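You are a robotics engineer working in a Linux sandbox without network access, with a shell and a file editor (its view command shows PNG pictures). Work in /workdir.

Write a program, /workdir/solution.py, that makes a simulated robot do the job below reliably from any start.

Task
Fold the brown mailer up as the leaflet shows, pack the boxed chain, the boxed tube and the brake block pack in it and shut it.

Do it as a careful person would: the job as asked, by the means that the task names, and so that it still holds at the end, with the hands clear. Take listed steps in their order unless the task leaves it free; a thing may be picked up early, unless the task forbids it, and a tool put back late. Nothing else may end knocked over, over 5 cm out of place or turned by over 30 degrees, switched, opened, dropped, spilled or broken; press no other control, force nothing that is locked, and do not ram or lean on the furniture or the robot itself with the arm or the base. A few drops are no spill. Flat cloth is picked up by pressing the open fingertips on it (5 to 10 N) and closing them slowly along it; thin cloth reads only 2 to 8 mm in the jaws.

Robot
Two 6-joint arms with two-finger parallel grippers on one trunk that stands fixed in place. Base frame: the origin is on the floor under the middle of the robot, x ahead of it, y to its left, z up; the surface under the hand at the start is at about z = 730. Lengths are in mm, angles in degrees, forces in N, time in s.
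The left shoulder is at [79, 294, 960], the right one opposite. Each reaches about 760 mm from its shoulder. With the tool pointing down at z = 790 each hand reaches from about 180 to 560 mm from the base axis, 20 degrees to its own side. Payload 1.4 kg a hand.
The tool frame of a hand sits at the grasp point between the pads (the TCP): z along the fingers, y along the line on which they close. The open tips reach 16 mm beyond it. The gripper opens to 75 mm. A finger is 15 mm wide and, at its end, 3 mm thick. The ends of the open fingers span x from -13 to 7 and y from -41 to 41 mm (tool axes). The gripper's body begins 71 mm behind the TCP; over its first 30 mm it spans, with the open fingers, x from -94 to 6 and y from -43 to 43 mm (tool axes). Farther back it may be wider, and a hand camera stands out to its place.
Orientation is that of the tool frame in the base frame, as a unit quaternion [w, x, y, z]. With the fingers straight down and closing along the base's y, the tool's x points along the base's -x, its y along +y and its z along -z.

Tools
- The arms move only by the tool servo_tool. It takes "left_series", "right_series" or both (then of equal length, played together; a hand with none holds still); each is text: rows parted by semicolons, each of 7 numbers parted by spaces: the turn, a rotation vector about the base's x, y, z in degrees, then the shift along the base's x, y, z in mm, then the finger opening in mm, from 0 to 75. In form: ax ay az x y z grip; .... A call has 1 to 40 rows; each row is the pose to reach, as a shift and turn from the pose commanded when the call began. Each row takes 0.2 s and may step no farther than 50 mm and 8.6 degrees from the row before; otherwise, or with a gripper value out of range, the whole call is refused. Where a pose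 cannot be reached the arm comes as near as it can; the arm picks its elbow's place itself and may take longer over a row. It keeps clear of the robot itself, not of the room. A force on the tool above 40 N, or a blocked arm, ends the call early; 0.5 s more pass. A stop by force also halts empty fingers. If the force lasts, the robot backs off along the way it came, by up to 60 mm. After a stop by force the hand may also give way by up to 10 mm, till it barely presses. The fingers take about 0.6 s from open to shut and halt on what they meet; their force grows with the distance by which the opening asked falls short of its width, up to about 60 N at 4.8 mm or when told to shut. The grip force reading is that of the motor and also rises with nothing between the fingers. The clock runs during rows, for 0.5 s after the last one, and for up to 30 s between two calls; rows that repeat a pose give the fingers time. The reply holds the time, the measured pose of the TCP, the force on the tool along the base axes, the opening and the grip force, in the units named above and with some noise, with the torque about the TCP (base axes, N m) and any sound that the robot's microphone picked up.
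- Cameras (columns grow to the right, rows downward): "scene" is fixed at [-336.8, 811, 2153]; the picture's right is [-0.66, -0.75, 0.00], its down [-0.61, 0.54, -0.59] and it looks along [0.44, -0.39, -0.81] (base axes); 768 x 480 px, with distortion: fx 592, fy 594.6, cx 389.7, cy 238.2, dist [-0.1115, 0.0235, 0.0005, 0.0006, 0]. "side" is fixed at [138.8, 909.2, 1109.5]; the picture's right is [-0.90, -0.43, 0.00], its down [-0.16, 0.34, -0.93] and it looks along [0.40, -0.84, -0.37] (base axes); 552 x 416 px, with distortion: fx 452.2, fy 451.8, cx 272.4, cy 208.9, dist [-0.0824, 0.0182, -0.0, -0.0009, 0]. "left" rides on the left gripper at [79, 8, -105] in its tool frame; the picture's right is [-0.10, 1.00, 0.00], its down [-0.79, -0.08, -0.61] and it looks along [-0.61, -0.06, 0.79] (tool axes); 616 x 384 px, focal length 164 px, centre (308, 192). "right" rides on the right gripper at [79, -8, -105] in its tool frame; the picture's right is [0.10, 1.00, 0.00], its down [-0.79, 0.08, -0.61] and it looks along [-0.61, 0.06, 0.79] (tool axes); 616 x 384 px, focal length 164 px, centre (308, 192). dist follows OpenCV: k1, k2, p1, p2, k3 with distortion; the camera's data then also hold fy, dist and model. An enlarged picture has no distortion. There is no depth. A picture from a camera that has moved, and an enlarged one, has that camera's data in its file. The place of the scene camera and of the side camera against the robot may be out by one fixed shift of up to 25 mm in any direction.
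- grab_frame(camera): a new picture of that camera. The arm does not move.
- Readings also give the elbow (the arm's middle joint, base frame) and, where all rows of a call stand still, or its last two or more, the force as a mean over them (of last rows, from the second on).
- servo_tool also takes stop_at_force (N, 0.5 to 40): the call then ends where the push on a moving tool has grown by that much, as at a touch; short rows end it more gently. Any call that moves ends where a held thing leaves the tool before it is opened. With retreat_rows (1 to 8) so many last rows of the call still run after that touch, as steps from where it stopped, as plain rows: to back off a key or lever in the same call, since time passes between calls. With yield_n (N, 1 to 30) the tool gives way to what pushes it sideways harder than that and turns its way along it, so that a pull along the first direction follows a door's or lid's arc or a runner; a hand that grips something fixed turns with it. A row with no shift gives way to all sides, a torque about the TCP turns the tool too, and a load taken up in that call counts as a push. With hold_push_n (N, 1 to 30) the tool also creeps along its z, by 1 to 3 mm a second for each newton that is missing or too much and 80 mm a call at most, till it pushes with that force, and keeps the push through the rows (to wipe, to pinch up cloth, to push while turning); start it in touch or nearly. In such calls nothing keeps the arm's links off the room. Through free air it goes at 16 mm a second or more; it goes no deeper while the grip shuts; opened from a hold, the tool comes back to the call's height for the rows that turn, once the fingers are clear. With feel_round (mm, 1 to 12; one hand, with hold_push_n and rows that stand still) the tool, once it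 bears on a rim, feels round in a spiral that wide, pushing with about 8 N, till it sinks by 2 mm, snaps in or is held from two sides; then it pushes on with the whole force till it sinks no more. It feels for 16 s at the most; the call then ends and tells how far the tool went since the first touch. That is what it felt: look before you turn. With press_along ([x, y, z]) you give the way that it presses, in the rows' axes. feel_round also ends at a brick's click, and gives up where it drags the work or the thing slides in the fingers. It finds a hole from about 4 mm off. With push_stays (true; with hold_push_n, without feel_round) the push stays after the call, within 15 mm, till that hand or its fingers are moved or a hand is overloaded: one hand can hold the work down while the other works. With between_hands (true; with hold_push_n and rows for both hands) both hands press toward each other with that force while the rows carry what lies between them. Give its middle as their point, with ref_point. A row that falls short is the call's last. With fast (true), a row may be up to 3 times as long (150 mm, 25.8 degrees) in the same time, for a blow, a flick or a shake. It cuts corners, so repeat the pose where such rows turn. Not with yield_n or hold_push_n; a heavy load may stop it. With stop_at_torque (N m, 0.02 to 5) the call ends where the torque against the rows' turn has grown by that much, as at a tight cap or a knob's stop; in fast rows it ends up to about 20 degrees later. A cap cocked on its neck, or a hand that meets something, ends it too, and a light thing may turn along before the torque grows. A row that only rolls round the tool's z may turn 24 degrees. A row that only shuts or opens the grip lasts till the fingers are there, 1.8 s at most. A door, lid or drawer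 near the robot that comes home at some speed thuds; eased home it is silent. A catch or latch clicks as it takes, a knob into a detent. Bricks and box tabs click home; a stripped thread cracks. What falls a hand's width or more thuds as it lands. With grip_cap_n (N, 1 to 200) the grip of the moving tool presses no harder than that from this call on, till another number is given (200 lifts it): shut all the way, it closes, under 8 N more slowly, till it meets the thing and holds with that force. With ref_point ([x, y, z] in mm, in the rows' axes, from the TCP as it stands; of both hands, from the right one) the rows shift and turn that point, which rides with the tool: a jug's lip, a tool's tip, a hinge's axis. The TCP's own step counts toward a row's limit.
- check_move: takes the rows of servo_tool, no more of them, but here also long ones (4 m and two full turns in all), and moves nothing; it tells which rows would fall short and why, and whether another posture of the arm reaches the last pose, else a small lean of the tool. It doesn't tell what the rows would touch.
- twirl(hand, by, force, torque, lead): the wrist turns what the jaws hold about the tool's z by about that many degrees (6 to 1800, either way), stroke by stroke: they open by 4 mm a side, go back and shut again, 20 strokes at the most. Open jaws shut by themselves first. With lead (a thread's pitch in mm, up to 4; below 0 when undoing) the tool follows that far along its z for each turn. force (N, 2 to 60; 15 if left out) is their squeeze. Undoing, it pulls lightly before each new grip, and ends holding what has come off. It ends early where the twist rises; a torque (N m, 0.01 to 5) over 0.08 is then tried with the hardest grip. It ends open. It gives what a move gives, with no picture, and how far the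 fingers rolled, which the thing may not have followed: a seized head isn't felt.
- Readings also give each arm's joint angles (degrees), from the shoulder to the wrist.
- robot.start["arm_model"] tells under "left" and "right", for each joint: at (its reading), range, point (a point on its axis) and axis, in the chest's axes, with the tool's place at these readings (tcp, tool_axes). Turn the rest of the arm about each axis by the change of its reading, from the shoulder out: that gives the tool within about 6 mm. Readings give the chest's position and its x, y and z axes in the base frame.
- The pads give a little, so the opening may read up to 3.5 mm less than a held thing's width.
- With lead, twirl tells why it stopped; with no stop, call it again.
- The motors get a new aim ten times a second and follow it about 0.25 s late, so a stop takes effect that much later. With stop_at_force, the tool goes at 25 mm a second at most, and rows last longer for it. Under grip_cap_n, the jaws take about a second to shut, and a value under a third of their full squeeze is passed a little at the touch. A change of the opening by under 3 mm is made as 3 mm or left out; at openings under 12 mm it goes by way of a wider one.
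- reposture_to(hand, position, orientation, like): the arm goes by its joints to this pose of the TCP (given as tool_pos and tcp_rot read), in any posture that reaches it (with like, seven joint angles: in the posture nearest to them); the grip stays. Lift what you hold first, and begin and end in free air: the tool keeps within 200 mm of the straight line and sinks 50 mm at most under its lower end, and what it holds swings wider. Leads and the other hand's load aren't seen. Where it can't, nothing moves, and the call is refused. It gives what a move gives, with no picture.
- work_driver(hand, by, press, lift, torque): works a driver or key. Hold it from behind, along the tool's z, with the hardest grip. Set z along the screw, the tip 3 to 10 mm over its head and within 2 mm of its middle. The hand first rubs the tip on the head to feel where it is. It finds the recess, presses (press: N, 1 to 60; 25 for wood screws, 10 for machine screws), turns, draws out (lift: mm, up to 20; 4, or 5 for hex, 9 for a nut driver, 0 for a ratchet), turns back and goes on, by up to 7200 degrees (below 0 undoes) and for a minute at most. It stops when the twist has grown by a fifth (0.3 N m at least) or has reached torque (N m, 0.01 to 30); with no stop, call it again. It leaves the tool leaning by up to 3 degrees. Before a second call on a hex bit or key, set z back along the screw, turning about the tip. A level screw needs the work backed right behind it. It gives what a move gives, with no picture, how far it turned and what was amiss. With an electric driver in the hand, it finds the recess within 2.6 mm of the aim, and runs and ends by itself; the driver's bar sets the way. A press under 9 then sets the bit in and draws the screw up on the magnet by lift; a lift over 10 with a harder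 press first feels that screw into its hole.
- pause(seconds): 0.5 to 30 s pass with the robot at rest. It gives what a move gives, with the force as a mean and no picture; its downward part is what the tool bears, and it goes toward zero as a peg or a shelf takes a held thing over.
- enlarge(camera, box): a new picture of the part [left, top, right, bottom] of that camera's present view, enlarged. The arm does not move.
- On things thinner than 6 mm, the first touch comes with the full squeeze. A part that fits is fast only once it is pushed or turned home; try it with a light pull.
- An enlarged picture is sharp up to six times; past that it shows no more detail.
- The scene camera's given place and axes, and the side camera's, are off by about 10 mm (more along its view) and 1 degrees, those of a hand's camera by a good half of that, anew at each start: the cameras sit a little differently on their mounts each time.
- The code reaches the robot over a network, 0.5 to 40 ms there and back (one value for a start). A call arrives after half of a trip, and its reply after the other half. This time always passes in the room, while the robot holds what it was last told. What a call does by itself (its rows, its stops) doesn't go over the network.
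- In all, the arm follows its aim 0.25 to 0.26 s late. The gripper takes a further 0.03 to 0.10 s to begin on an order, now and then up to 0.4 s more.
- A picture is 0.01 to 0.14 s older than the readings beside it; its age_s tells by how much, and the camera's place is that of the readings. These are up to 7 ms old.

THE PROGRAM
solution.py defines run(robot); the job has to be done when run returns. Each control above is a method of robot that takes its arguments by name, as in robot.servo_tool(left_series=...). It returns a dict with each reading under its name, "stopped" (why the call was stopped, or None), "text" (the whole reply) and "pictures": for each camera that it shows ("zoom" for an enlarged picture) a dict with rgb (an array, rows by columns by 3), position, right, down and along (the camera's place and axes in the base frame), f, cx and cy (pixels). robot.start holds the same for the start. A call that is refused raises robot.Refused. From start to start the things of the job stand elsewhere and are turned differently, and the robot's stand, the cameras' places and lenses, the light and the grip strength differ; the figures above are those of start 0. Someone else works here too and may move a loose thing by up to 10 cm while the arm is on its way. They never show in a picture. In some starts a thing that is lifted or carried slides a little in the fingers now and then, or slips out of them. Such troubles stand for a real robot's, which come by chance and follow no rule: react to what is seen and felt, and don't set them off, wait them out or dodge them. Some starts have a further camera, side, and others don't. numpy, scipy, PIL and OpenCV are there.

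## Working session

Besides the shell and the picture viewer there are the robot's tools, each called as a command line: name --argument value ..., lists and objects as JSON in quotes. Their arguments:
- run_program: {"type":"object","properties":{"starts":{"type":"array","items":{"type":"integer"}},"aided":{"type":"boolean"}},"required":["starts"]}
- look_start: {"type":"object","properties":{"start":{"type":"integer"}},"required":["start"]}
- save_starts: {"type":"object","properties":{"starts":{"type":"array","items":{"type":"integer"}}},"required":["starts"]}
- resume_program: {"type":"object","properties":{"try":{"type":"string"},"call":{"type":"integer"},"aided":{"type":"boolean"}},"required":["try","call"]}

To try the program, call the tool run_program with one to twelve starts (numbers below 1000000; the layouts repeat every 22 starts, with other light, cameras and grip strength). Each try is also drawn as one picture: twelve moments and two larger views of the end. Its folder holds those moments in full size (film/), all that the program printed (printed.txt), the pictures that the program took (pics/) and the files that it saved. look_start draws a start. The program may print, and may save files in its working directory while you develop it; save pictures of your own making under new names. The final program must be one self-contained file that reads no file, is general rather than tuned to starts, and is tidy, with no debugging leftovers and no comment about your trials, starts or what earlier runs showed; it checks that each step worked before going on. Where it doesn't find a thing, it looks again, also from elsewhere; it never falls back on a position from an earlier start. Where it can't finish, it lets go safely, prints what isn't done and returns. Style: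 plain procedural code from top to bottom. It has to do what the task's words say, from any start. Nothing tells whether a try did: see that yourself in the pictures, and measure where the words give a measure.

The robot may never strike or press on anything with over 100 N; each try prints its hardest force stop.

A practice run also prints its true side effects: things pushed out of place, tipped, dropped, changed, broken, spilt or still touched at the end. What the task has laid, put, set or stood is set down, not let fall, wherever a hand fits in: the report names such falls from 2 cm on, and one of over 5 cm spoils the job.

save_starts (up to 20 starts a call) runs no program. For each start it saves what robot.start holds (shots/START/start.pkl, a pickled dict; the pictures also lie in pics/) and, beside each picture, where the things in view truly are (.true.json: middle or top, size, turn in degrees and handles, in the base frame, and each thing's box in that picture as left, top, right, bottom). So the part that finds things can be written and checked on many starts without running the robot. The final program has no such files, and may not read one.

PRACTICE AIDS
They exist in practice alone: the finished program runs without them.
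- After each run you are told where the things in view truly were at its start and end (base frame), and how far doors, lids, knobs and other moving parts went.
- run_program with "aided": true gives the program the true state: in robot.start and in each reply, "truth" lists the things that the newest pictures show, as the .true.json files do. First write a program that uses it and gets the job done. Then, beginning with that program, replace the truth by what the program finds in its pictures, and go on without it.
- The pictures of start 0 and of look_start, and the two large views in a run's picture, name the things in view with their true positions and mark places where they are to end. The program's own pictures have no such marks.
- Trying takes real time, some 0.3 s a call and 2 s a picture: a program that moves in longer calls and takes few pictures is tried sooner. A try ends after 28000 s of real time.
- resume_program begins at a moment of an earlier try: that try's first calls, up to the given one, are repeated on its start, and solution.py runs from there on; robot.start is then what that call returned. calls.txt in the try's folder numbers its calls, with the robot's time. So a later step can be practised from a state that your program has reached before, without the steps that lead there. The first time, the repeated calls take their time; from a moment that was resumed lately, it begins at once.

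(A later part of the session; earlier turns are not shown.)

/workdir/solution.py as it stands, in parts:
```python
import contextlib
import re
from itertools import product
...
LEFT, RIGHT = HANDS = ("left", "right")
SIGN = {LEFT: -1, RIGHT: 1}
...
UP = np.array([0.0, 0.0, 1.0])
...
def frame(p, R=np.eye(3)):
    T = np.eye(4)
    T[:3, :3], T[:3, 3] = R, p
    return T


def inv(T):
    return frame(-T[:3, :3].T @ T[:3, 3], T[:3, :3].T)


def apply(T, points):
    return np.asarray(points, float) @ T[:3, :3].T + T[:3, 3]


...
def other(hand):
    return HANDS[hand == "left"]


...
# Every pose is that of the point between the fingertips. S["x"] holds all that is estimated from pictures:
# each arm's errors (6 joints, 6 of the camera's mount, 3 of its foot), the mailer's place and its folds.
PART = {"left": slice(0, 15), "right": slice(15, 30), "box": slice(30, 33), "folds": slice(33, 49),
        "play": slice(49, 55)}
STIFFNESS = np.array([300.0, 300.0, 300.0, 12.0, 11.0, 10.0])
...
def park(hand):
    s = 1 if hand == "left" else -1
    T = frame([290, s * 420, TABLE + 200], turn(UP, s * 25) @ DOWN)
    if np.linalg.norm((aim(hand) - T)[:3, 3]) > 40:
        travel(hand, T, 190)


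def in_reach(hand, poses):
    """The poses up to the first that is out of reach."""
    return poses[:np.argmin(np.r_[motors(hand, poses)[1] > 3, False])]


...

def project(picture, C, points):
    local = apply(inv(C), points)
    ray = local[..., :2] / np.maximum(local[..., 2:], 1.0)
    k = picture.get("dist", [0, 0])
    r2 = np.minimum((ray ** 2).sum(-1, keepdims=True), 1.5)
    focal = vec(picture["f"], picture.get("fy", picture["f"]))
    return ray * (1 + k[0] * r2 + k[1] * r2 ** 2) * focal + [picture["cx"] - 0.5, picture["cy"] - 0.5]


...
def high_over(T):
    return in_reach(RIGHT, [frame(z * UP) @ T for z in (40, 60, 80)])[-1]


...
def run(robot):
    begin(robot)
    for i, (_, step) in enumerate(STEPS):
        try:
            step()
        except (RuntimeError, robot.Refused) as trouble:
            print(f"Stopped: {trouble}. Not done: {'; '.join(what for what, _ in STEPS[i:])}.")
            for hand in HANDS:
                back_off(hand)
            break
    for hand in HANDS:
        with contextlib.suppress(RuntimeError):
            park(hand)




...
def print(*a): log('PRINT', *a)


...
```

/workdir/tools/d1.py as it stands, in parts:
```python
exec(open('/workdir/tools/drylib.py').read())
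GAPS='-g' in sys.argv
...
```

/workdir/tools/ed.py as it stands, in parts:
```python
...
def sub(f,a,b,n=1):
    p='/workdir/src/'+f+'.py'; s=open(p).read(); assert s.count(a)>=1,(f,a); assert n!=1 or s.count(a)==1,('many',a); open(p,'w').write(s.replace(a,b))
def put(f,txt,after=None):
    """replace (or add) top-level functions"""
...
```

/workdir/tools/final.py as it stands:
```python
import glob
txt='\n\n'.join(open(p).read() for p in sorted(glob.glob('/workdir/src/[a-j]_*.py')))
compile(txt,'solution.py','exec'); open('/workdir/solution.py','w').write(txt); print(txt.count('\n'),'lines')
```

```bash
cd /workdir && cat src/f_crease.py
```

```text
# ---------------------------------------------------------------- creasing the blank with the left hand
KEPT = 0.6  # the share of a fold that the card keeps when it has been held for some seconds


def crease_frame(name, s):
    """On a crease, s from the blank's middle line: y leads out along the flat flap, z out of its parent."""
    parent, point, way, _ = PANELS[name]
    return panel_frames()[parent] @ frame(point + s * np.abs(way[[1, 0, 2]]), np.column_stack([np.cross(way, UP), way, UP]))


def flap_length(name):
    _, point, way, outline = PANELS[name]
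    return ((outline - point[:2]) @ way[:2]).max()


def across(C, flip, y, z, lean, shift=0.0):
    """Jaws across a crease, leaning outward; their middle lies shift outward of the point y, z."""
    return C @ frame([0, y, z], turn([1, 0, 0], -lean)) @ frame([0, shift, 0], axes(-UP, [flip, 0, 0]))


def faces(C, flip, angle, reach, tilt=0.0):
    """Holding a flap by its faces, at this reach from its crease."""
    return across(C, flip, reach * cos(angle), reach * sin(angle), 90 - angle) @ frame(0, turn([0, 1, 0], tilt))


def under_edge(C, flip, lean):
    """The way on which a leaning hand gets its outer finger under the edge of a flap and brings that upright."""
    return [across(C, flip, 60 + k * sin(lean), 3 + k * cos(lean), lean, -18) for k in (45, 0)] + [faces(C, flip, 98, 40)]


def stance(name, poses):
    """A place on a crease, over the table, and a side for the camera, from which the hand best reaches the poses."""
    creases = [crease_frame(name, s) for s in ((45, -45, 72, -72, 26, -26) if name == "front wall" else (84,))]
    creases = [C for C in creases if C[0, 3] > S["edge"] + 10] or [max(creases, key=lambda C: C[0, 3])]
    return roomiest(LEFT, [(C, flip) for C in creases for flip in (1, -1)], lambda choice: poses(*choice), 10)


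def widest_lean(name, most):
    """How far the hand can lean out to get under a flap."""
    for lean in range(most, 0, -2):
        if motors(LEFT, under_edge(*stance(name, lambda *at: under_edge(*at, lean)), lean))[1].min() > 4:
            return lean
    return 0


def shut_on_card(hand):
    move(hand, [], grip=0, grip_cap_n=200, rest=1)
    need(1 < S[hand]["width"] < 12, "the fingers missed the card")
    holds(hand)


def take(hand, T, opening=30, back=45):
    travel(hand, drawn_back(hand, T, back), 110, opening)
    place(hand, [T])
    shut_on_card(hand)


def release(hand, opening=30, back=45):
    holds_nothing(hand)
    move(hand, [pose(hand)], rest=1)
    move(hand, [], grip=opening, grip_cap_n=200, rest=1)
    move(hand, [drawn_back(hand, aim(hand), back)])


def press_inner(T, flip, width, force):
    return pushing(LEFT, T, -force * UP, [0, flip * width / 2, 0])


def pinch(name, force, attempt):
    """Lift a flat flap: one finger presses beside its crease, and the other rolls its edge up."""
    def poses(C, flip, leans):
        return [press_inner(across(C, flip, -10, 1, lean, 35), flip, 70, push) for lean in leans for push in (0, force)]

    C, flip = stance(name, lambda *at: poses(*at, (4, -10, -20, -30, -40)))
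    angle, length = fold(name), flap_length(name)
    level, span = ((3, 70), (2.2, 69), (3.6, 71.5), (1.5, 70), (2.7, 72))[attempt]
    inside = min(span - length * cos(angle) - 12 * sin(angle), 14)
    leans = [a for a in np.linspace(0, -32, 9) if a > -10 or (motors(LEFT, poses(C, flip, [a]))[1] > [9, 0]).all()]

    def press(leans, rise, **options):
        """Roll the hand about its inner fingertip; tells how much higher to aim for the force to be right."""
        width = S[LEFT]["width"]
        poses = [press_inner(across(C, flip, -inside, rise, lean, width / 2), flip, width, force) for lean in leans]
        move(LEFT, poses, speed=65, **options)
        return rise + np.clip((S[LEFT]["force"][2] - force - 2) / 5, -1.5, 2.5)

    T = across(C, flip, -inside, 1, level, 37.5)
    travel(LEFT, frame((25 + length * sin(angle)) * UP + 6 * C[:3, 1]) @ T, 100, 75)
    place(LEFT, [frame(7 * UP + 6 * C[:3, 1]) @ T, frame(5 * UP) @ T])
    move(LEFT, [frame(-4 * UP) @ T], speed=40, rest=1)
    rise = press([level], 1 + np.clip((S[LEFT]["force"][2] - 16) / 6, 0, 5), rest=1)
    move(LEFT, [], rest=2, grip=length * cos(angle) - 8, grip_cap_n=11)
    if S[LEFT]["width"] > length * cos(angle) - 2.5:
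        for part in np.array_split(leans, 3):
            rise = press(part, rise)
        wait(6)
    T = frame(6 * UP) @ pose(LEFT) @ frame([0, flip * (S[LEFT]["width"] - 77) / 2, 0])
    move(LEFT, [T, across(C, flip, -12, 40, -10, 37.5)], grip=75, grip_cap_n=200)
    expect(name, KEPT * (angle + 32), 8)


def grab(name, C, flip, lean):
    """Get the outer finger under a raised flap and take it by its faces; tells how far from the crease."""
    angle, length = fold(name), flap_length(name)
    edge = length * vec(cos(angle), sin(angle)) + 2.5 * vec(sin(angle), -cos(angle))
    up = vec(sin(lean), cos(lean))
    depth = min(22, (apply(C, [0, *edge])[2] - TABLE - 3.5) / cos(lean))
    under = edge - depth * up
    opening = max(abs(depth * cos(lean + angle) / sin(lean + angle)) + 12, 22)
    far, near, there = (across(C, flip, *(under + [out, 0] + back * up), lean, -opening / 2)
                        for out, back in ((7, 42), (7, 3), (1, 1)))
    travel(LEFT, far, 100, opening)
    place(LEFT, [near, there], speed=100)
    move(LEFT, [], grip=0, grip_cap_n=14, rest=1)
    held, start = across(C, flip, *((length - depth) * up), lean), aim(LEFT)
    for k, squeeze in ((0.5, 14), (0.9, 25), (1, 55)):
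        move(LEFT, [between(start, held, k)], speed=30, grip_cap_n=squeeze)
    shut_on_card(LEFT)
    return length - depth


def bend(name, lean, top, seconds=8):
    """Take a flap by its faces and hold it folded over."""
    C, flip = stance(name, lambda *at: under_edge(*at, lean) + [faces(*at, a, 40) for a in range(100, top, 4)])
    while top > 80 and motors(LEFT, faces(C, flip, top, 40))[1] < 3:
        top -= 2
    reach = grab(name, C, flip, lean)
    move(LEFT, [faces(C, flip, a, reach) for a in np.linspace(90 - lean, top, 10)], rest=1)
    wait(seconds)
    move(LEFT, [faces(C, flip, a, reach) for a in np.linspace(top, KEPT * top + 3, 6)], rest=1)
    release(LEFT)
    expect(name, KEPT * top, 8)


def overfold(name, angle, lean=22):
    """Squeeze a raised flap over toward a finger that holds its parent down."""
    inside = flap_length(name) - 7
    C, flip = stance(name, lambda *at: [across(*at, -inside, 1, -a, 37.5) for a in (3, lean)])

    def jaws(k, width):
        return across(C, flip, -inside, 1.0, -3 - (lean - 3) * k, width / 2)

    def pressed(k, width):
        return press_inner(jaws(k, width), flip, width, 15), width

    out = frame(12 * C[:3, 1])
    travel(LEFT, frame(70 * UP) @ out @ jaws(0, 75), 100, 75)
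    place(LEFT, [frame(8 * UP) @ out @ jaws(0, 75), frame(4 * UP) @ jaws(0, 75)], speed=100)
    last = (inside * sin(angle) + HALF_CARD * (1 + cos(angle))) / sin(angle - lean)
    squeeze = [pressed(1, w) for w in np.linspace(75, last, 12)]
    play(LEFT, [(frame(-z * UP) @ jaws(0, 75), 75) for z in (0, 1.5, 3)] + [pressed(0, 75)] * 2
         + [pressed(k, 75) for k in np.linspace(0, 1, 9)] + squeeze[:1] + squeeze + squeeze[-1:])
    wait(12)
    away = ((0, 0, 1), (0, 4, 1), (5, 12, 0.8), (10, 35, 0.6), (10, 70, 0.4))
    play(LEFT, squeeze[::-2] + squeeze[:1] + [(frame(z * UP + y * C[:3, 1]) @ jaws(k, 75), 75) for y, z, k in away])
    expect(name, KEPT * (angle - 4), 8)


def ear_grip(name, angle, flip):
    """Holding an ear of the raised front wall from its top edge."""
    C = crease_frame(name, -100)
    return C @ frame(0, turn([1, 0, 0], angle)) @ frame([0, 38, 0], axes([-np.sign(C[2, 0]), 0, 0], [0, flip, 0]))


def turn_ear(name, top):
    angles = np.linspace(fold(name), top, 14)
    flip = roomiest(LEFT, (1, -1), lambda f: [ear_grip(name, a, f) for a in angles])
    take(LEFT, ear_grip(name, angles[0], flip))
    move(LEFT, [ear_grip(name, a, flip) for a in angles], rest=1)
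    wait(12)
    move(LEFT, [ear_grip(name, a, flip) for a in np.linspace(top, KEPT * top + 3, 6)], rest=1)
    release(LEFT)
    expect(name, KEPT * (top - 6), 8)


def footprint():
    """Points along the edges of the mailer's panels."""
    return line_points(S["x"], LINE_ENDS).reshape(-1, 3)


def by_front_wall(angle, tilt, s, flip):
    """The way to the front wall, and the hold on it that sets it at this angle."""
    C = crease_frame("front wall", s)
    held = faces(C, flip, angle, 38, tilt)
    first = frame(faces(C, flip, fold("front wall"), 50)[:3, 3] - faces(C, flip, angle, 50)[:3, 3]) @ held
    return [first @ frame([0, 0, -45]), first, held]


def carry(goal, lift, opening):
    """Take the mailer by its front wall to a place (x, y, turn), keeping it off the things on the table."""
    middle = frame([0, 60, 0])
    here, there = box_frame() @ middle, on_table(*goal) @ middle
    points = footprint()

    def shifts(detour):
        return [frame([-detour * min(2 * sin(180 * k), 1), 0, 0]) @ between(here, there, k) @ inv(here)
                for k in np.linspace(0, 1, 13)]

    def poses(choice):
        *approach, held = by_front_wall(*choice)
        return approach + [shift @ held for shift in way]

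    def space(way, beyond):
        swept = np.vstack([apply(shift, points) for shift in way[1:-1]])
        return free_space(np.vstack([swept[swept[:, 0] > beyond], here[:3, 3]]))

    way = max((shifts(detour) for detour in (0, 25, 50, 75, 100)), key=lambda way: min(space(way, 630), 20))
    lift = 55 if lift and space(way, 0) < 10 else lift
    path = in_reach(LEFT, poses(roomiest(LEFT, product((fold("front wall"), 90), (0, -20, 20), (30, -30), (1, -1)), poses)))
    need(len(path) > 3, "the front wall is out of reach")
    take(LEFT, path[1], opening)
    move(LEFT, [frame(lift * UP) @ T for T in path[2:]], speed=90)
    place(LEFT, path[-1:], speed=90)
    expect_moved(way[len(path) - 3], [8, 8, 3])
    release(LEFT, opening)


def tip_over(side, angle):
    """Tip the blank by its front wall, so that the table bends the flaps on that side."""
    s = -1 if side == LEFT else 1
    pivot = box_frame() @ frame([s * 98.3, 0, HALF_CARD])

    def poses(flip):
        *approach, held = by_front_wall(88, -20 * s * flip, 0, flip)
        return approach + [pivot @ frame(0, turn([0, s, 0], a)) @ inv(pivot) @ held for a in np.linspace(0, angle, 12)]

    _, first, *path = poses(roomiest(LEFT, (1, -1), poses))
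    path = in_reach(LEFT, [first] + path)
    take(LEFT, first)
    move(LEFT, path, rest=1)
    wait(8)
    move(LEFT, path[::-1], rest=1)
    release(LEFT)
    for part, share in ((" outer wall", 0.52), (" back ear", 0.4)):
        expect(side + part, max(fold(side + part), share * angle), 8)
    for name in (side + " wall top", side + " inner wall", side + " lid wing", "back wall", "lid"):
        expect(name, None, 4)


def lies_at(goal, slack):
    """Whether the mailer lies within this slack of a place (mm, and half as many degrees)."""
    miss = S["x"][PART["box"]] - goal
    return np.hypot(*miss[:2]) < slack and abs((miss[2] + 180) % 360 - 180) < slack / 2


def ease(place, poses):
    """With the mailer at a place, the least room for the hands in their poses at it, and for itself on the table."""
    shift, points = on_table(*place) @ inv(box_frame()), footprint()
    rooms = [motors(hand, shift @ np.array(poses[hand]))[1].min() for hand in poses]
    return min(*rooms, free_space(apply(shift, points[points[:, 2] < TABLE + 48])), place[0] - S["edge"] - 45)


def best_place(near, poses):
    """The place round about here that leaves the most room, also if the mailer ends up a little off it."""
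    steps = np.arange(-4, 5)
    places = near + np.array(list(product(steps, steps, steps))) * [8, 10, 3]
    room = np.reshape([ease(place, poses) for place in places], (9, 9, 9))
    return places[np.argmax(minimum_filter(room, 3, mode="constant", cval=-99) + 2 * room)]


def bring_to(goal, slack, tries=3):
    """Carry the mailer to a place unless it lies there; once it is a box, it slides."""
    boxed = fold("back wall") > 45
    for _ in range(tries):
        if lies_at(goal, slack):
            return
        went_well(LEFT, lambda: carry(goal, *((0, 18) if boxed else (8, 30))))
        expect("front wall", None, 3)
        look(LEFT, FROM_FRONT if boxed else FROM_ABOVE)


def make_room(near, poses):
    """Bring the mailer to where the hands have room for their poses at it, unless they have that where it lies."""
    for slack in (8, 6, 4):
        best = best_place(near, poses())
        if ease(S["x"][PART["box"]], poses()) < min(ease(best, poses()) - 5, 7):
            bring_to(best, slack, 1)


def push_out(way):
    """Slide the flat blank away from the robot, with the fingertips on its base."""
    T = frame(apply(box_frame(), [0, 35, 3]), turn([0, 1, 0], -8) @ DOWN)
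    travel(LEFT, frame(30 * UP) @ T, 100, 40)
    place(LEFT, [frame(3 * UP) @ T])
    move(LEFT, [pushing(LEFT, frame([x, 0, 0]) @ T, vec(push, 0, -14)) for x, push in ((0, 0), (0, 6), (way, 6))], speed=50, rest=2)
    move(LEFT, [frame(z * UP) @ pose(LEFT) for z in (0, 40)])
    expect_moved(frame([0.7 * way, 0, 0]), [15, 8, 3])


def work_fold(name, least, step, home=None, tries=4, views=FROM_ABOVE):
    """Repeat a step, with the mailer at home and a look after each, till a fold rests at this angle or more."""
    slack = 20
    for attempt in range(tries):
        before = fold(name)
        if before >= least:
            break
        if home is not None:
            bring_to(home, slack, 2)
        slack = 24 if went_well(LEFT, lambda: step(attempt)) else 8
        look(LEFT, views, {name: (max(before - 30, -1), 112)})
    return fold(name) >= least


def raise_flap(name, force, most, attempt):
    """Pinch a flap up till a finger fits under its edge, and from then on bend it."""
    lean = widest_lean(name, most)
    if fold(name) < min(52 - lean + attempt, 36):
        pinch(name, force, attempt % 5)
    else:
        bend(name, lean, 117)


def raise_back_ear(name, attempt):
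    if fold(name) < 58:
        raise_flap(name, 16, 30, attempt)
    else:
        overfold(name, 157 if fold(name) < 76 else 162)


def creasing_place():
    places = [vec(max(S["edge"] + 48, x), 300, -90) for x in (360, 355, 350, 345)]
    return max(places, key=lambda place: min(ease(place, {}), 10))


def crease_front():
    look(LEFT)
    for _ in range(4):
        if widest_lean("front wall", 38) < 20 and box_frame()[0, 3] < 385 and free_space(footprint() + [30, 0, 0]) > 5:
            went_well(LEFT, lambda: push_out(30))
            look(LEFT)
    wall = "front wall"
    need(work_fold(wall, 45, lambda attempt: raise_flap(wall, 25, 38, attempt), None, 12, AT_FRONT_EDGE + FROM_ABOVE),
         "the front wall does not come up")
    home = creasing_place()
    work_fold(wall, 75, lambda attempt: bend(wall, 10, 135, 16), home, 3)
    need(fold(wall) > 66, "the front wall does not stay up")
    for side in HANDS:
        ear = side + " front ear"
        work_fold(ear, 83, lambda attempt: turn_ear(ear, min(155 + 4 * attempt, 163)), home)
        need(fold(ear) > 72, f"the {ear} springs back")


def crease_sides():
    home = creasing_place()
    for side in HANDS:
        need(work_fold(side + " outer wall", 18, lambda attempt: tip_over(side, 65), home), f"the {side} side does not come up")
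    for side in HANDS:
        ear = side + " back ear"
        work_fold(ear, 83, lambda attempt: raise_back_ear(ear, attempt), home - [0, 0, 3 * SIGN[side]], 8)
        need(fold(ear) > 72, f"the {ear} springs back")
```

```bash
cd /workdir && cat src/g_walls.py src/i_lid.py
```

```text
# ---------------------------------------------------------------- putting the walls together with both hands
# A side rolls over the ears through these stages: the folds of its outer wall, top and inner wall,
# the inner finger's distance from the last crease, and the outer finger's from the mailer's middle.
ROLL = np.array([(90, 18, 17, 32, 135), (90, 54, 19, 36, 123), (90, 73, 17, 40, 116), (90, 90, 17, 44, 108),
                 (90, 90, 40, 47, 101), (90, 90, 60, 50, 100.5), (90, 90, 72, 51, 100.5), (90, 90, 82, 52, 100.5),
                 (90, 90, 88, 53, 100.5)])
SIDE = (" outer wall", " wall top", " inner wall")
TILT = {LEFT: 22, RIGHT: 28}
BETWEEN_HANDS = vec(405, 155, -59)


def by_back_ear(side, wall, height, reach, tilt):
    """Holding a back ear by its faces, with the back wall at this angle."""
    v, z = vec(59, HALF_CARD) + height * vec(cos(wall), sin(wall)) + reach * vec(-sin(wall), cos(wall))
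    return over(SIGN[side] * 95, v, z, tilt + wall)


def joining_poses():
    """The poses that are hardest to reach while the walls are put together."""
    def roll(side):
        return [rolling(side, *stage)[0] for stage in ((20, 0, 0, 40, 125), (50, 6, 6, 37, 128), (70, 12, 12, 35, 131), ROLL[-1])]

    return {LEFT: [by_back_ear(LEFT, 0, 46, 64, -8), by_back_ear(LEFT, 62, 38, 35, -8), over(-93, 5, 8, 44), *roll(LEFT)],
            RIGHT: [by_back_ear(RIGHT, 65, 34, 43, -34), *roll(RIGHT)]}


def to_work_place():
    make_room(BETWEEN_HANDS, joining_poses)
    park(LEFT)
    loosen(RIGHT, (4, 4, 1))
    for view in ((60, -40, 150, 30), (0, -50, 130, 35)):
        look(RIGHT, [view], drift=(0.5, 0.5, 0.2))
    park(RIGHT)
    look(LEFT, drift=(0.5, 0.5, 0.2))
    make_room(BETWEEN_HANDS, joining_poses)


def take_back_ear():
    """Take the left back ear where both hands reach it; tells the way that raises the back wall, and to what angle."""
    tilt = next((t for t in range(-20, -5, 3) if motors(LEFT, by_back_ear(LEFT, 0, 46, 64, t))[1] > 3), -5)
    angles = np.linspace(max(fold("back wall"), 0), 57 - tilt, 17)
    path = in_reach(LEFT, [by_back_ear(LEFT, a, 38, 35, tilt) for a in angles])
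    need(len(path) > 13, "the back wall is out of reach")
    take(LEFT, path[0], 24, 32)
    return path, angles[len(path) - 1]


def start_over():
    back_off(LEFT)
    look(LEFT, folds={"left back ear": (40, 130)})
    to_work_place()


def take_other_ear(tilt):
    glance(RIGHT, by_back_ear(RIGHT, fold("back wall"), 34, 43, tilt) @ frame([0, 0, -70]), 30)
    place(RIGHT, [by_back_ear(RIGHT, fold("back wall"), 34, 43, tilt)])
    shut_on_card(RIGHT)


def clamp_ears(v, drop):
    """Take both left ears where they meet, draw the front one down by a light grip, and then hold them fast."""
    glance(LEFT, over(-95, -18, 100, 24), 28)
    tilt = next((t for t in (44, 41, 38, 35) if motors(LEFT, [over(-94, v, z, t) for z in (6, 24)])[1].min() > 2), 32)
    v -= (44 - tilt) / 4
    place(LEFT, [over(-95, v - 3, 60, 30), over(-94, v, 8 + drop, tilt)])
    move(LEFT, [], grip=0, grip_cap_n=10, rest=2)
    need(S[LEFT]["width"] > 1, "the fingers missed the ears")
    move(LEFT, [pushing(LEFT, over(-94, v + 5, 8, tilt), -8 * UP)], speed=25, rest=3)
    move(LEFT, [], grip_cap_n=50, rest=2)
    holds(LEFT)


def leave_ears():
    release(LEFT, 16, 0)
    move(LEFT, [over(-95, 2, 70, 30)])


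def stand_walls():
    """Raise the back wall, and hold it and the front wall upright with the left hand on their ears."""
    path, raised = insist(take_back_ear, start_over)
    move(LEFT, path, speed=80, rest=2)
    expect("back wall", raised, 6)
    expect("lid", 0, 4)
    wall, tilt, v, drop = 86.5, 31 - raised, 2.5, np.clip(91 - fold("front wall"), 11, 17)
    insist(lambda: take_other_ear(tilt), lambda: back_off(RIGHT))
    release(LEFT, 24, 15)
    move(LEFT, [over(-95, 12, 95, 42), over(-95, -18, 100, 24)])
    for tries_left in range(5, -1, -1):
        move(RIGHT, [pushing(RIGHT, by_back_ear(RIGHT, wall, 34, 43, tilt), -f * UP) for f in (0, 8)], speed=60, rest=2)
        expect("back wall", wall, 4)
        insist(lambda: clamp_ears(v, drop), lambda: back_off(LEFT))
        release(RIGHT, 20, 60)
        move(LEFT, [pushing(LEFT, pose(LEFT), -8 * UP)], rest=1)
        for name, angle in (("back wall", 88), ("front wall", 86), ("lid", -1), ("left outer wall", None)):
            expect(name, angle, 4)
        glance(RIGHT, over(80, -30, 125, 28), 40)
        front, back = fold("front wall"), fold("back wall")
        least = min(82.5 + tries_left, 85)
        if least < front < 91 and least < back < 90.5 or not tries_left:  # only then does a side fit over the ears
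            break
        wall -= np.clip(back - 88, -2, 2)
        v, drop = (v - 1.5, drop) if front < 84 else (v, drop + np.clip(88 - front, -3, 3))
        insist(lambda: take_other_ear(tilt), lambda: back_off(RIGHT))
        leave_ears()
        expect("front wall", 79, 4)


def rolling(side, outer, top, inner, reach, outside):
    """One fingertip on the inner wall of a side that is folded so, and the other finger outside the mailer."""
    way = outer + top + inner
    point = vec(98.3, HALF_CARD)
    for length, a in ((61, outer), (6.7, outer + top), (59, way), (HALF_CARD, way - 90), (reach - 59, max(way, 103))):
        point += length * vec(cos(a), sin(a))
    u = point[0] + np.interp(way, [125, 160], [3, 0])
    width = np.clip(outside - u, 0, 66)
    far = np.interp(u, [150, 200], [0, 1])
    return over(SIGN[side] * (u + width / 2), -22, max(point[1], 4), TILT[side] - 10 * far, 0, 30 * far * (side == LEFT)), width


def wrap_side(side):
    """Raise a side and wrap it over the ears."""
    flat = [fold(side + part) for part in SIDE] + [40, 125]
    stages = np.vstack([np.linspace(flat, ROLL[0], 16)] + [np.linspace(a, b, 6)[1:] for a, b in zip(ROLL, ROLL[1:])])
    rows = [rolling(side, *stage) for stage in stages]
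    outside = frame(12 * SIGN[side] * box_frame()[:3, 0]) @ rows[0][0]
    move(side, [frame(50 * UP) @ outside, outside], grip=0, grip_cap_n=200, rest=1)
    play(side, rows[:16] + rows[15:16])
    play(side, rows[16:36])
    with contextlib.suppress(RuntimeError):
        play(side, rows[36:] + rows[-1:])
        move(side, [], grip=6.5, rest=1)
    need(S[side]["width"] > 7.6, f"the {side} side has slipped off the finger")


def find_side(side):
    release(side, 30, 70)
    look(side, [(SIGN[side] * 80, -30, 125, TILT[side])], dict(zip([side + part for part in SIDE], [(0, 92), (0, 60), (0, 60)])))


def seat_tabs(side, v, squeeze):
    """Squeeze the double wall and drag it down; where the tabs jam on the base, take it lower."""
    for z in (36, 20, 14):
        place(side, [over(SIGN[side] * 95, v, z, TILT[side])])
        move(side, [], grip=0, grip_cap_n=squeeze, rest=1)
        shut = S[side]["width"] < 11
        if shut or z < 20:
            with contextlib.suppress(RuntimeError):
                move(side, [over(SIGN[side] * 95, v, max(z - 22, 0), TILT[side])], speed=20, rest=1)
        move(side, [], grip=26, grip_cap_n=200, rest=1)
        if shut:
            return


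def roll_side(side):
    """Wrap a side over the ears and work its tabs into their slots."""
    clicks = S["clicks"]
    insist(lambda: wrap_side(side), lambda: find_side(side))
    move(side, [], grip=26, rest=1)
    for v, squeeze in ((-10, 10), (-10, 14), (-22, 18), (2, 14), (-10, 20), (-10, 8), (-16, 20)):
        if S["clicks"] < clicks + 2:
            seat_tabs(side, v, squeeze)
    need(S["clicks"] > clicks, f"the {side} tabs do not click in")
    for part, angle in zip(SIDE, (90, 81, 98)):
        expect(side + part, angle, 1)
    for part in (" front ear", " back ear"):
        expect(side + part, 90, 0)


def join_walls():
    roll_side(RIGHT)
    wall = over(95, 2, 9, 26)
    place(RIGHT, [wall], grip=26)
    move(RIGHT, [], grip=5, rest=1)
    holds(RIGHT)
    move(RIGHT, [pushing(RIGHT, wall, -12 * UP)], rest=2)
    leave_ears()
    expect("left outer wall", None, 4)
    glance(LEFT, over(-80, -30, 125, 22), 40)
    roll_side(LEFT)
    release(LEFT, 30, 80)
    release(RIGHT, 30, 80)
    park(RIGHT)
    for name, angle in (("back wall", 89), ("front wall", 87), ("lid", 0)):
        expect(name, angle, 3)
    look(LEFT, FROM_FRONT)
# ---------------------------------------------------------------- shutting the lid with the left hand
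SHUTTING_PLACE = vec(426, 145, -113)


def lid_frame(angle):
    """On the lid's hinge: z leads along the lid, y out of its top."""
    return box_frame() @ frame([0, 59, 62.5], turn([1, 0, 0], angle))


def by_wing(s, angle, tilt):
    """Holding a wing of the upright lid by its faces, from above and outside."""
    wing = lid_frame(0) @ frame([s * 87.4, 0, 71], turn(UP, -s * angle))
    return wing @ frame([s * 38, 0, 0], axes([-s * sin(tilt), 0, -cos(tilt)], [s, 0, 0]))


def tuck_frame(angle, lid=0.0, u=0.0):
    return lid_frame(lid) @ frame([u, 0, 114.3], turn([1, 0, 0], angle))


def by_tuck(angle):
    """Holding the upright lid's tuck flap by its faces."""
    return tuck_frame(angle) @ frame([0, 0, 32], axes(-UP, [1, 0, 0]))


def one_finger(point, lean, width, force):
    """A row with the front fingertip at a point, exerting a force; with a width below 0, the rear one."""
    T = frame(point, over(0, 0, 0, lean, 0, 90)[:3, :3]) @ frame([0, -width / 2, 0])
    return pushing(LEFT, T, force, [0, width / 2, 0]), abs(width)


def astride_tuck(lid, angle, reach, lean, spare, force):
    """One fingertip on the tuck flap, pushing toward the lid's hinge, and the other behind the lid."""
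    point, hinge = apply(tuck_frame(angle, lid, 20), [0, HALF_CARD, reach]), lid_frame(lid)
    depth = max(reach * sin(angle) / cos(lid - lean), reach * sin(lid + angle - lean))
    push = force * unit(apply(hinge, [20, 0, 0]) - point) - np.interp(lid, [40, 65], [0, 1.5]) * hinge[:3, 1]
    return one_finger(point, lean, min(depth + HALF_CARD * (1 - cos(angle)) + spare, 75), push)


def on_lid(angle, back, lean, width, force):
    """The rear fingertip on the lid, this far behind its front edge."""
    lid = lid_frame(angle)
    return one_finger(apply(lid, [20, HALF_CARD, 114.3 - back]), lean, -width, -force * lid[:3, 1])


def go_through(row, stages, steps, **options):
    rows = [row(*stage) for a, b in zip(stages, stages[1:]) for stage in [*np.linspace(a, b, steps + 1)[1:], b, b]]
    play(LEFT, rows, **options)


def turn_wing(side, top):
    name, s = side + " lid wing", SIGN[side]
    angles = np.linspace(max(fold(name), 28), top, 16)
    tilt = next((t for t in range(68, 48, -4) if motors(LEFT, [by_wing(s, a, t) @ frame([0, 0, -25]) for a in angles])[1].min() > 4), 48)
    path = in_reach(LEFT, [by_wing(s, a, tilt) for a in angles])
    need(path, "the wing is out of reach")
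    take(LEFT, path[0], 56 if fold(name) < 50 else 34, 34)
    move(LEFT, path, speed=50, rest=2)
    wait(12)
    move(LEFT, [by_wing(s, a, tilt) for a in np.linspace(angles[len(path) - 1], 93, 6)], rest=1)
    release(LEFT, 20, 40)
    pivot = lid_frame(0) @ frame([s * 87.4, 0, 0])
    expect_moved(pivot @ frame(0, turn(UP, -s * 7)) @ inv(pivot), [6, 6, 4])
    expect(name, KEPT * (top - 10), 8)
    expect("lid", None, 4)


def turn_tuck():
    T = by_tuck(max(fold("tuck flap"), 12))
    travel(LEFT, T @ frame([0, -10, -34]), 110, 50)
    place(LEFT, [T @ frame([0, -8, 0])])
    move(LEFT, [T], grip=20, rest=1)
    shut_on_card(LEFT)
    move(LEFT, in_reach(LEFT, [by_tuck(a) for a in np.linspace(max(fold("tuck flap"), 12), 84, 25)]), speed=50, rest=2)
    wait(10)
    move(LEFT, [by_tuck(a) for a in (64, 56, 47)], rest=1)
    release(LEFT, 24, 40)
    expect("tuck flap", 44, 6)
    expect("lid", None, 4)


def squeeze_tuck(top):
    """Fold the tuck flap right over; the lid nods at first, or the fingertip would slip."""
    lid, now = fold("lid"), min(fold("tuck flap"), 72)
    nod = np.interp(now, [42, 70], [15, 0])
    stages = [(lid, now - 8, 44, 10, 20, 0), (lid + nod, now + 19, 44, 10, 20, 1.5), (lid + nod / 2, now + 38, 44, 8, 14, 3),
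              (0, top, 43, 6, 2, 4)]
    T, width = astride_tuck(*stages[0])
    travel(LEFT, frame(20 * UP) @ T, 200, width)
    place(LEFT, [T])
    go_through(astride_tuck, stages, 8)
    wait(12)
    go_through(astride_tuck, [stages[-1], (0, 90, 42, 6, 8, 2), (0, 45, 42, 8, 20, 0)], 5)
    expect("tuck flap", KEPT * top, 6)
    expect("lid", None, 8)


def press_lid(angle):
    """Press the lid home from this angle, and hold it there till its crease has set."""
    go_through(on_lid, [(angle, 52, 3, 75, 3), (90, 48, 0, 75, 5)], 8)
    for _ in range(7):
        if S[LEFT]["force"][2] < 12:
            move(LEFT, [frame(-2.5 * UP) @ aim(LEFT)], rest=2)
    wait(20)
    move(LEFT, [frame(z * UP) @ pose(LEFT) for z in (0, 60)], speed=50, grip_cap_n=200)
    expect("lid", 88, 6)
    expect("tuck flap", 90, 4)


def press_again():
    travel(LEFT, on_lid(60, 52, 3, 75, 0)[0], 160, 75)
    press_lid(60)


def bend_lid():
    stages = [(-4, 12, 2, 75, 0), (20, 14, 12, 75, 1.5), (45, 16, 20, 75, 2), (66, 18, 20, 75, 2)]
    travel(LEFT, on_lid(-5, -10, 2, 75, 0)[0], 200, 75)
    go_through(on_lid, stages[:1] + stages, 8, grip_cap_n=10)
    wait(8)
    go_through(on_lid, [stages[-1], (33, 16, 20, 75, 0)], 4)
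    move(LEFT, [frame(80 * UP) @ aim(LEFT)], grip_cap_n=200)
    expect("lid", 36, 6)
    expect("tuck flap", None, 4)


def tuck_in():
    """Lower the lid with the tuck flap squeezed toward it, so that this goes in behind the front wall."""
    lid, tuck = min(fold("lid"), 53), min(fold("tuck flap"), 80)
    stages = [(lid - 3, tuck - 8, 42, 0, 22, 0), (lid / 2 + 26, 78, 42, -1, 20, 1), (52, 94, 42, -1, 2, 2.5),
              (53, 120, 42, 7, 0, 1.5), (74, 120, 42, 28, 0, 1)]
    T, width = astride_tuck(*stages[0])
    travel(LEFT, frame(20 * UP) @ T, 170, width)
    place(LEFT, [T])
    go_through(astride_tuck, stages, 7, grip_cap_n=15)
    go_through(on_lid, [(74, 58, 28, 55, 2), (78, 56, 12, 58, 3), (82, 52, 3, 75, 3)], 6)
    press_lid(82)


def crease_lid():
    look(LEFT, FROM_FRONT)
    for side in HANDS:
        wing, home = side + " lid wing", SHUTTING_PLACE - [0, 0, 3 * SIGN[side]]
        bring_to(home, 16)
        work_fold(wing, 87, lambda attempt: turn_wing(side, min(160 + 2 * attempt, 164)), home, 4, FROM_FRONT)
        need(fold(wing) > 80, f"the {wing} springs back")
    for least, step in ((34, lambda attempt: turn_tuck()), (57, lambda attempt: squeeze_tuck(115 + 5 * attempt))):
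        need(work_fold("tuck flap", least, step, SHUTTING_PLACE, 4, AT_LID + FROM_FRONT), "the tuck flap springs back")


def cartons_show(picture):
    places = [over_table(picture, patch) for name in CARTONS for patch in patches(picture, name)]
    return any(np.linalg.norm(place - box_frame()[:2, 3]) < 110 for place in places)


def expect_lid_open():
    expect("lid", 54, 8)
    expect("tuck flap", 64, 8)


def shut_lid():
    for _ in range(8):
        pressed = fold("lid") > 20
        went_well(LEFT, press_again if fold("lid") > 69 else tuck_in if pressed else bend_lid)
        picture = insist(lambda: look(LEFT, FROM_FRONT, {"lid": (-3, 95 if pressed else 60)}), expect_lid_open, 2)
        if cartons_show(picture):
            scan_fold(picture, "lid", -3, 66)
        elif fold("lid") > 87:
            return
        if fold("lid") < 69:
            scan_fold(picture, "tuck flap", 50, 85)
    raise RuntimeError("the lid does not stay shut")
```

```bash
cd /workdir && cat src/h_pack.py; cat tools/ed.py
```

```text
# ---------------------------------------------------------------- packing with the right hand
# A carton's frame sits in the middle of its underside, with x along its length.
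CHAIN, TUBE, BRAKES = "boxed chain", "boxed tube", "brake block pack"
CARTONS = {CHAIN: vec(88, 52, 20), TUBE: vec(92, 44, 32), BRAKES: vec(74, 36, 18)}
BOARD = 9.0
ROUND = np.array([cos(np.arange(0, 360, 6)), sin(np.arange(0, 360, 6))])


def corners(T, size):
    return apply(T, np.array(list(product((-0.5, 0.5), (-0.5, 0.5), (0, 1)))) * size)


def over_table(picture, patch):
    """Where over the table a patch of a picture lies."""
    C = camera(picture)
    ray = C[:3, :3] @ vec(*((patch.min(0) + patch.max(0)) / 2 - [picture["cx"], picture["cy"]]), picture["f"])
    return (C[:3, 3] + ray * (TABLE + 20 - C[2, 3]) / min(ray[2], -0.01))[:2]


def patches(picture, name):
    """The outlines of the largest patches of a carton's colour."""
    r, g, b = np.moveaxis(np.log(cv2.blur(picture["rgb"].astype(np.float32), (3, 3)) + 15), 2, 0)
    tint = {CHAIN: (g - b) * (r - g < 0.5), TUBE: b - r, BRAKES: (r - g) * (r - g > g - b)}[name]
    tint = tint - max(np.percentile(tint, 60), 0.12)

    def solid(mask):
        closed = cv2.morphologyEx(np.uint8(mask), cv2.MORPH_CLOSE, np.ones((5, 5)))
        return cv2.morphologyEx(closed, cv2.MORPH_OPEN, np.ones((3, 3)))

    count, labels = cv2.connectedComponents(solid(tint > 0.24))
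    vivid = np.flatnonzero(np.bincount(labels[tint > 0.42], minlength=count)[1:] > 60) + 1
    cores = [solid((labels == i) & (tint > 0.33 * np.percentile(tint[labels == i], 90))) for i in vivid]
    hulls = sorted((cv2.convexHull(cv2.findNonZero(core))[:, 0] for core in cores if core.any()), key=cv2.contourArea)
    return [hull for hull in hulls if (np.abs(over_table(picture, hull) - [480, -80]) < [340, 480]).all()][-2:]


def fit_carton(picture, patch, T, size, spread):
    """Shift and turn a carton, within these spreads, till its outline fits a patch; tells what share is amiss."""
    C, extent, fingers = camera(picture), (patch @ ROUND).max(0) + 1, np.float32(finger_shadow(picture, S["x"]))

    def moved(z):
        return T @ frame((z * spread)[:3], from_rotvec((z * spread)[3:]))

    def overhang(z):
        return (project(picture, C, corners(moved(z), size)) @ ROUND).max(0) - extent

    def misses(z):
        miss = overhang(z) / 3
        return np.r_[np.where(miss > 0, np.sqrt(np.log1p(miss ** 2)) * np.maximum(shown, 0.1), miss), z]

    z, shown = np.zeros(6), 1
    for _ in range(2):
        fit = least_squares(misses, z, max_nfev=30)
        z, points = fit.x, corners(moved(fit.x), size)
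        pixels = project(picture, C, points)
        shown = (~hidden(points, C[:3, 3], panel_frames()) & (sample(fingers, pixels) == 0))[(pixels @ ROUND).argmax(0)]
    return np.quantile(np.abs(overhang(z)), max(0.75 * shown.mean(), 0.3)) / extent.mean(), fit.cost, moved(z)


def support(picture, T, size):
    """The height of what a carton lies on: the mailer, the grey board or the table."""
    if (np.abs(apply(inv(box_frame()), T[:3, 3])[:2]) < [90, 57]).all():
        return TABLE + 2 * HALF_CARD
    ring = apply(T, np.c_[ROUND.T / np.abs(ROUND).max(0)[:, None] * (size[:2] / 2 + 7), np.zeros(ROUND.shape[1])])
    wood = brown_parts(picture).astype(np.float32)
    for patch in patches(picture, CHAIN) + patches(picture, BRAKES):
        cv2.fillConvexPoly(wood, patch, 0)
    wood = sample(cv2.erode(wood, np.ones((7, 7))), project(picture, camera(picture), ring))
    return TABLE + BOARD * ((wood > 0.5).mean() < 0.2)


def spot_carton(picture, name):
    """Note where a carton lies, flat or on its side, if the picture shows it."""
    finds = []
    for patch in patches(picture, name):
        x, y = over_table(picture, patch)
        fits = [(*fit_carton(picture, patch, frame(6 * UP) @ on_table(x, y, yaw), size, vec(30, 30, 3, 0, 0, 60)), size)
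                for size in (CARTONS[name], CARTONS[name][[0, 2, 1]]) for yaw in (0, 60, 120)]
        finds.append(min(fits, key=lambda fit: fit[1] * (1.6 if fit[3][2] > fit[3][1] else 1)))
    amiss, cost, T, size = min(finds, key=lambda fit: fit[0], default=[1] * 4)
    if amiss > (0.2 if cost < 5 else 0.13):
        return False
    T[2, 3] = support(picture, T, size)
    fits = [fit_carton(picture, patch, T, size, vec(10, 10, 0, 0, 0, 10)) for patch in patches(picture, name)]
    S[name] = min(fits, key=lambda fit: fit[1])[2], size
    return True


def look_for(name):
    """Find a carton: where it was last seen, or else wherever it may lie."""
    places = [(430, -240), (600, -150), (300, -280), (500, -400), (400, -30), box_frame()[:2, 3]]
    for x, y in ([S[name][0][:2, 3]] if name in S else []) + places:
        tilt = np.interp(np.hypot(x - 60, y + 300), [300, 600], [0, 25])
        travel(RIGHT, facing(RIGHT, vec(x, y, TABLE), 290, tilt), 110, 75, rest=2)
        picture = photo(RIGHT)
        if name in [each for each in CARTONS if (each == name or each not in S) and spot_carton(picture, each)]:
            return
    raise RuntimeError(f"the {name} is not to be seen")


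def hand_turn(tilt, lean):
    return turn([1, 0, 0], lean) @ turn([0, 1, 0], -tilt) @ DOWN


def best_hold(holds, opening, height):
    """The first of these poses that the hand reaches, also from above, and in which it is clear of the mailer."""
    holds = np.array(holds)
    room = np.minimum(motors(RIGHT, holds)[1], motors(RIGHT, frame(height * UP) @ holds)[1])
    need(room.max() > 3, "the place is out of reach")
    return max(holds[room > 3][:60], key=lambda T: min(clearance([frame(z * UP) @ T for z in (0, 7, 14, 21)], opening), 4))


def plan_grip(name):
    """A grip across a carton, tilted as the mailer will need it, that leans sideways no more than it must."""
    T, (_, width, height) = S[name]
    choices = sorted(product((0, 180), (28, 22, 34, 16, 40, 46, 8), range(-30, 31, 3), (0, -12, 12)),
                     key=lambda c: abs(c[2]) + 0.3 * abs(c[1] - 28) + 0.3 * abs(c[3]))
    return best_hold([T @ frame([along, 0, max(height - 14, 4 + width / 2 * sin(abs(lean)), 6)], turn(UP, end) @ hand_turn(tilt, lean))
                      for end, tilt, lean, along in choices], width + 8, 40)


def lean_of(T):
    return np.degrees(np.arcsin(T[2, 1]))


def high_over(T):
    return in_reach(RIGHT, [frame(z * UP) @ T for z in (40, 60, 80)])[-1]


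def in_mailer(name):
    """A carton's corners in the mailer's frame."""
    return apply(inv(box_frame()), corners(*S[name]))


def inside(name):
    return (np.abs(in_mailer(name).mean(0)[:2]) < [90, 57]).all()


def pick(name):
    """Take a carton and lift it; tells where it sits in the hand."""
    for _ in range(4):
        before, G = S[name][0], plan_grip(name)
        travel(RIGHT, high_over(G), 85, 75, rest=2)
        if not spot_carton(photo(RIGHT), name):
            look_for(name)
        elif np.linalg.norm((S[name][0] - before)[:3, 3]) < 15:
            break
    (T, size), G = S[name], plan_grip(name)
    slant = sin(abs(lean_of(G)))
    opening = size[1] + (9 if inside(name) else 18)
    above = frame((opening - size[1]) / 2 * slant * UP) @ G
    move(RIGHT, [high_over(G)], grip=opening, rest=1)
    place(RIGHT, [above], speed=80)
    move(RIGHT, [G], grip=0, grip_cap_n=14, rest=6)
    need(abs(S[RIGHT]["width"] - size[1]) < 7 and S[RIGHT]["squeeze"] > 5, f"the fingers missed the {name}")
    held = inv(pose(RIGHT)) @ T
    held[1, 3] -= apply(held, [0, 0, size[2] / 2])[1]
    holds(RIGHT, np.vstack([corners(held, size * [k, 1, 1]) for k in (0, 0.5, 1)]))
    move(RIGHT, [frame(40 * UP) @ G], speed=60)
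    return held


def packing_poses():
    return {RIGHT: [over(u, 0, z, 31) for u in (-57, 57) for z in (10, 85)], LEFT: [over(*FROM_FRONT[0])]}


def to_packing_place():
    make_room(BETWEEN_HANDS, packing_poses)
    park(LEFT)
    S["packing place"] = S["x"][PART["box"]].copy()


def look_into_box():
    """Look into the mailer, once the left hand has fetched it back if it has got away."""
    picture = look(RIGHT, INTO_BOX, drift=(3, 3, 1))
    if lies_at(S["packing place"], 28):
        return picture
    park(RIGHT)
    look(LEFT, FROM_FRONT)
    to_packing_place()
    return look(RIGHT, INTO_BOX)


def slot(name, side):
    """How far from the mailer's middle a carton is to lie: the chain in the middle, the others beside it."""
    if name == CHAIN:
        return -3 * side
    s = side if name == TUBE else -side
    return s * min((min((s * in_mailer(CHAIN)[:, 0]).max(), 35) + 84) / 2, 79 - S[name][1][1] / 2)


def put(name, held, u):
    """Set a held carton down in the mailer, at this distance from its middle."""
    size = S[name][1]

    def setting(tilt, lean):
        R = hand_turn(tilt, lean)
        along = R @ held[:3, 0]
        T = frame(0, turn(UP, 90 - np.degrees(np.arctan(along[1] / along[0]))) @ R)
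        points = corners(T @ held, size)
        return box_frame() @ frame(vec(u, 3, 2 * HALF_CARD) - [*points.mean(0)[:2], min(points[:, 2].min(), -4)]) @ T

    def plan():
        ways = sorted(product(range(18, 44, 2), range(-20, 21, 2)), key=lambda way: -(hand_turn(*way) @ held[:3, 2])[2])
        return best_hold([setting(*way) for way in ways], size[1] + 6, 72)

    def above(T):
        return frame(72 * UP - 8 * box_frame()[:3, 1]) @ T

    def arrive():
        goal, B = above(plan()), box_frame()[:3, :3]
        if abs(apply(inv(box_frame()), aim(RIGHT)[:3, 3])[0]) > 100:
            travel(RIGHT, frame(B @ [195 - u, -25, 16]) @ goal, 70)
            move(RIGHT, [frame(B @ [0, -25, 16]) @ goal, goal], rest=2)
        else:
            travel(RIGHT, goal, 55, rest=2)
        picture, before = photo(RIGHT, [98, 50, 518, 312]), S["x"][PART["box"]].copy()
        loosen("box", (4, 4, 2))
        return picture, fit_mailer(picture) and lies_at(before, 20)

    picture, there = arrive()
    if not there:
        look_into_box()
        picture, _ = arrive()
    fits = [fit_carton(picture, patch, pose(RIGHT) @ held, size, vec(8, 1, 4, 5, 8, 2)) for patch in patches(picture, name)]
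    need(fits and S[RIGHT]["width"] > size[1] - 7, f"the {name} has slipped out")
    held = inv(pose(RIGHT)) @ min(fits, key=lambda fit: fit[1])[2]
    T = plan()
    place(RIGHT, [above(T), frame(8 * UP) @ T], speed=70)
    holds_nothing(RIGHT)
    move(RIGHT, [frame(-9 * UP) @ aim(RIGHT)], speed=30, rest=1)
    move(RIGHT, [T], grip=S[RIGHT]["width"] + 7, grip_cap_n=200, rest=2)
    S[name] = T @ held, size
    move(RIGHT, [frame(30 * UP) @ T, above(T)], speed=70)


def lies_well(name):
    """Whether a carton lies in the mailer, clear of where the lid's flaps come down."""
    points = in_mailer(name)
    return np.abs(points[:, 0]).max() < 82 and -51 < points[:, 1].min() < 20


def pack():
    to_packing_place()
    for name in CARTONS:
        if name not in S:
            look_for(name)
    side = 1 if lean_of(plan_grip(TUBE)) > lean_of(plan_grip(BRAKES)) - 1 else -1
    for _ in range(10):
        name = next((name for name in CARTONS if not lies_well(name)), None)
        if not name:
            break
        went_well(RIGHT, lambda: put(name, pick(name), slot(name, side)))
        picture = look_into_box()
        for each in CARTONS:
            if (each == name or inside(each)) and not spot_carton(picture, each):
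                look_for(each)
    need(all(inside(name) for name in CARTONS), "not all cartons are in the mailer")
    park(RIGHT)
import re
def sub(f,a,b,n=1):
    p='/workdir/src/'+f+'.py'; s=open(p).read(); assert s.count(a)>=1,(f,a); assert n!=1 or s.count(a)==1,('many',a); open(p,'w').write(s.replace(a,b))
def put(f,txt,after=None):
    """replace (or add) top-level functions"""
    p='/workdir/src/'+f+'.py'; s=open(p).read().rstrip('\n')+'\n\n\n'
    for body in re.split(r'\n\n\n(?=def )',txt.strip('\n')):
        name=re.match(r'def (\w+)',body)[1]; m=re.search(rf'^def {name}\(.*?\n\n\n',s,re.S|re.M)
        if m: s=s[:m.start()]+body+'\n\n\n'+s[m.end():]
        elif after: m=re.search(rf'^def {after}\(.*?\n\n\n',s,re.S|re.M); s=s[:m.end()]+body+'\n\n\n'+s[m.end():]
        else: s+=body+'\n\n\n'
        after=name
    open(p,'w').write(s.rstrip('\n')+'\n')
def drop(f,*names):
    p='/workdir/src/'+f+'.py'; s=open(p).read().rstrip('\n')+'\n\n\n'
    for name in names:
        s,n=re.subn(rf'^def {name}\(.*?\n\n\n','',s,count=1,flags=re.S|re.M); assert n,name
    open(p,'w').write(s.rstrip('\n')+'\n')
```

```bash
cd /workdir && ls -d runs/* 2>/dev/null | tail -3; ls; d=$(ls -d */095_start23 2>/dev/null | head -1); echo $d; ls $d | head; ls $d/pics | head -5; cat $d/pics/$(ls $d/pics | grep zoom | grep json | head -1); grep -n "project(" src/z_dev.py
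```

```text
runs/095_start58
runs/095_start59
runs/095_start60
exp
old
pics
runs
shots
solution.py
src
start0
tools
v
runs/095_start23
calls.pkl
calls.txt
film
film.png
log.txt
look0005.pkl
look0007.pkl
look0009.pkl
look0012.pkl
look0014.pkl
000_left.json
000_left.png
000_right.json
000_right.png
000_scene.json
{"position": [222.4, 199.2, 1095.6], "right": [0.1053, 0.9944, -0.003], "down": [0.8368, -0.087, 0.5405], "along": [0.5372, -0.0593, -0.8413], "f": 163.6, "cx": 308.0, "cy": 192.0, "age_s": 0.022}123:    for p in project(picture, C, X)[~hid]:
```

```bash
cd /workdir && cat > /tmp/e.py <<'EOF'
import sys; sys.path.insert(0,'/workdir/tools')
from ed import *
sub('a_base','import contextlib\n','''"""Fold the mailer up, pack the three cartons in it and shut it.

The hands' cameras fit a model of the blank to their pictures, which gives its place, its folds and the arms' errors.
Folded card springs back, so each flap is held folded too far, and looked at, till it rests at the angle it needs.
"""
import contextlib
''')
sub('a_base','S = {}\n','S = {}  # the robot, each arm\'s readings, and all that has been found in pictures\n')
sub('a_base','HANDS[hand == "left"]','RIGHT if hand == LEFT else LEFT')
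sub('b_arm','''PART = {"left": slice(0, 15), "right": slice(15, 30), "box": slice(30, 33), "folds": slice(33, 49),
        "play": slice(49, 55)}''','''PART = {LEFT: slice(0, 15), RIGHT: slice(15, 30), "box": slice(30, 33), "folds": slice(33, 49), "play": slice(49, 55)}''')
sub('b_arm','''# each arm's errors (6 joints, 6 of the camera's mount, 3 of its foot), the mailer's place and its folds.''',
'''# each arm's errors (6 joints, 6 of the camera's mount, 3 of its foot), the mailer's place, its folds,
# and the play of the arm at the newest picture.''')
sub('b_arm','''    s = 1 if hand == "left" else -1
''','''    s = -SIGN[hand]
''')
put('d_see','''def project(picture, C, points):
    local = apply(inv(C), points)
    return picture["f"] * local[..., :2] / np.maximum(local[..., 2:], 1.0) + [picture["cx"] - 0.5, picture["cy"] - 0.5]''')
put('h_pack','''def high_over(T):
    return [T, *in_reach(RIGHT, [frame(z * UP) @ T for z in (40, 60, 80)])][-1]''')
sub('j_run','except (RuntimeError, robot.Refused) as trouble:','except (RuntimeError, ValueError, robot.Refused) as trouble:')
EOF
python3 /tmp/e.py && python3 tools/final.py && python3 - <<'EOF'
import ast,re
s=open('/workdir/solution.py').read()
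t=ast.parse(s)
names=[]
for n in t.body:
    if isinstance(n,ast.FunctionDef): names.append(n.name)
    elif isinstance(n,ast.Assign):
        for tg in n.targets:
            for x in ast.walk(tg):
                if isinstance(x,ast.Name): names.append(x.id)
    elif isinstance(n,(ast.Import,ast.ImportFrom)):
        names+= [a.asname or a.name for a in n.names]
used={x.id for x in ast.walk(t) if isinstance(x,ast.Name) and isinstance(x.ctx,ast.Load)}
print('unused:',[n for n in names if n not in used]); print('dups',[n for n in set(names) if names.count(n)>1])
for f in ast.walk(t):
    if isinstance(f,ast.FunctionDef):
        st={x.id for x in ast.walk(f) if isinstance(x,ast.Name) and isinstance(x.ctx,ast.Store)}|{a.arg for a in f.args.args}
        ld={x.id for x in ast.walk(f) if isinstance(x,ast.Name) and isinstance(x.ctx,ast.Load)}
        u=st-ld-{'_'}
        if u: print(f.name,u)
print(max(map(len,s.splitlines())), sum(len(l)>120 for l in s.splitlines()))
EOF
grep -o '"dist"\|"fy"' runs/095_start23/pics/*zoom*.json | wc -l
```

```text
1918 lines
unused: ['run']
dups []
blank_lines {'point', 'parent'}
137 22
0
```

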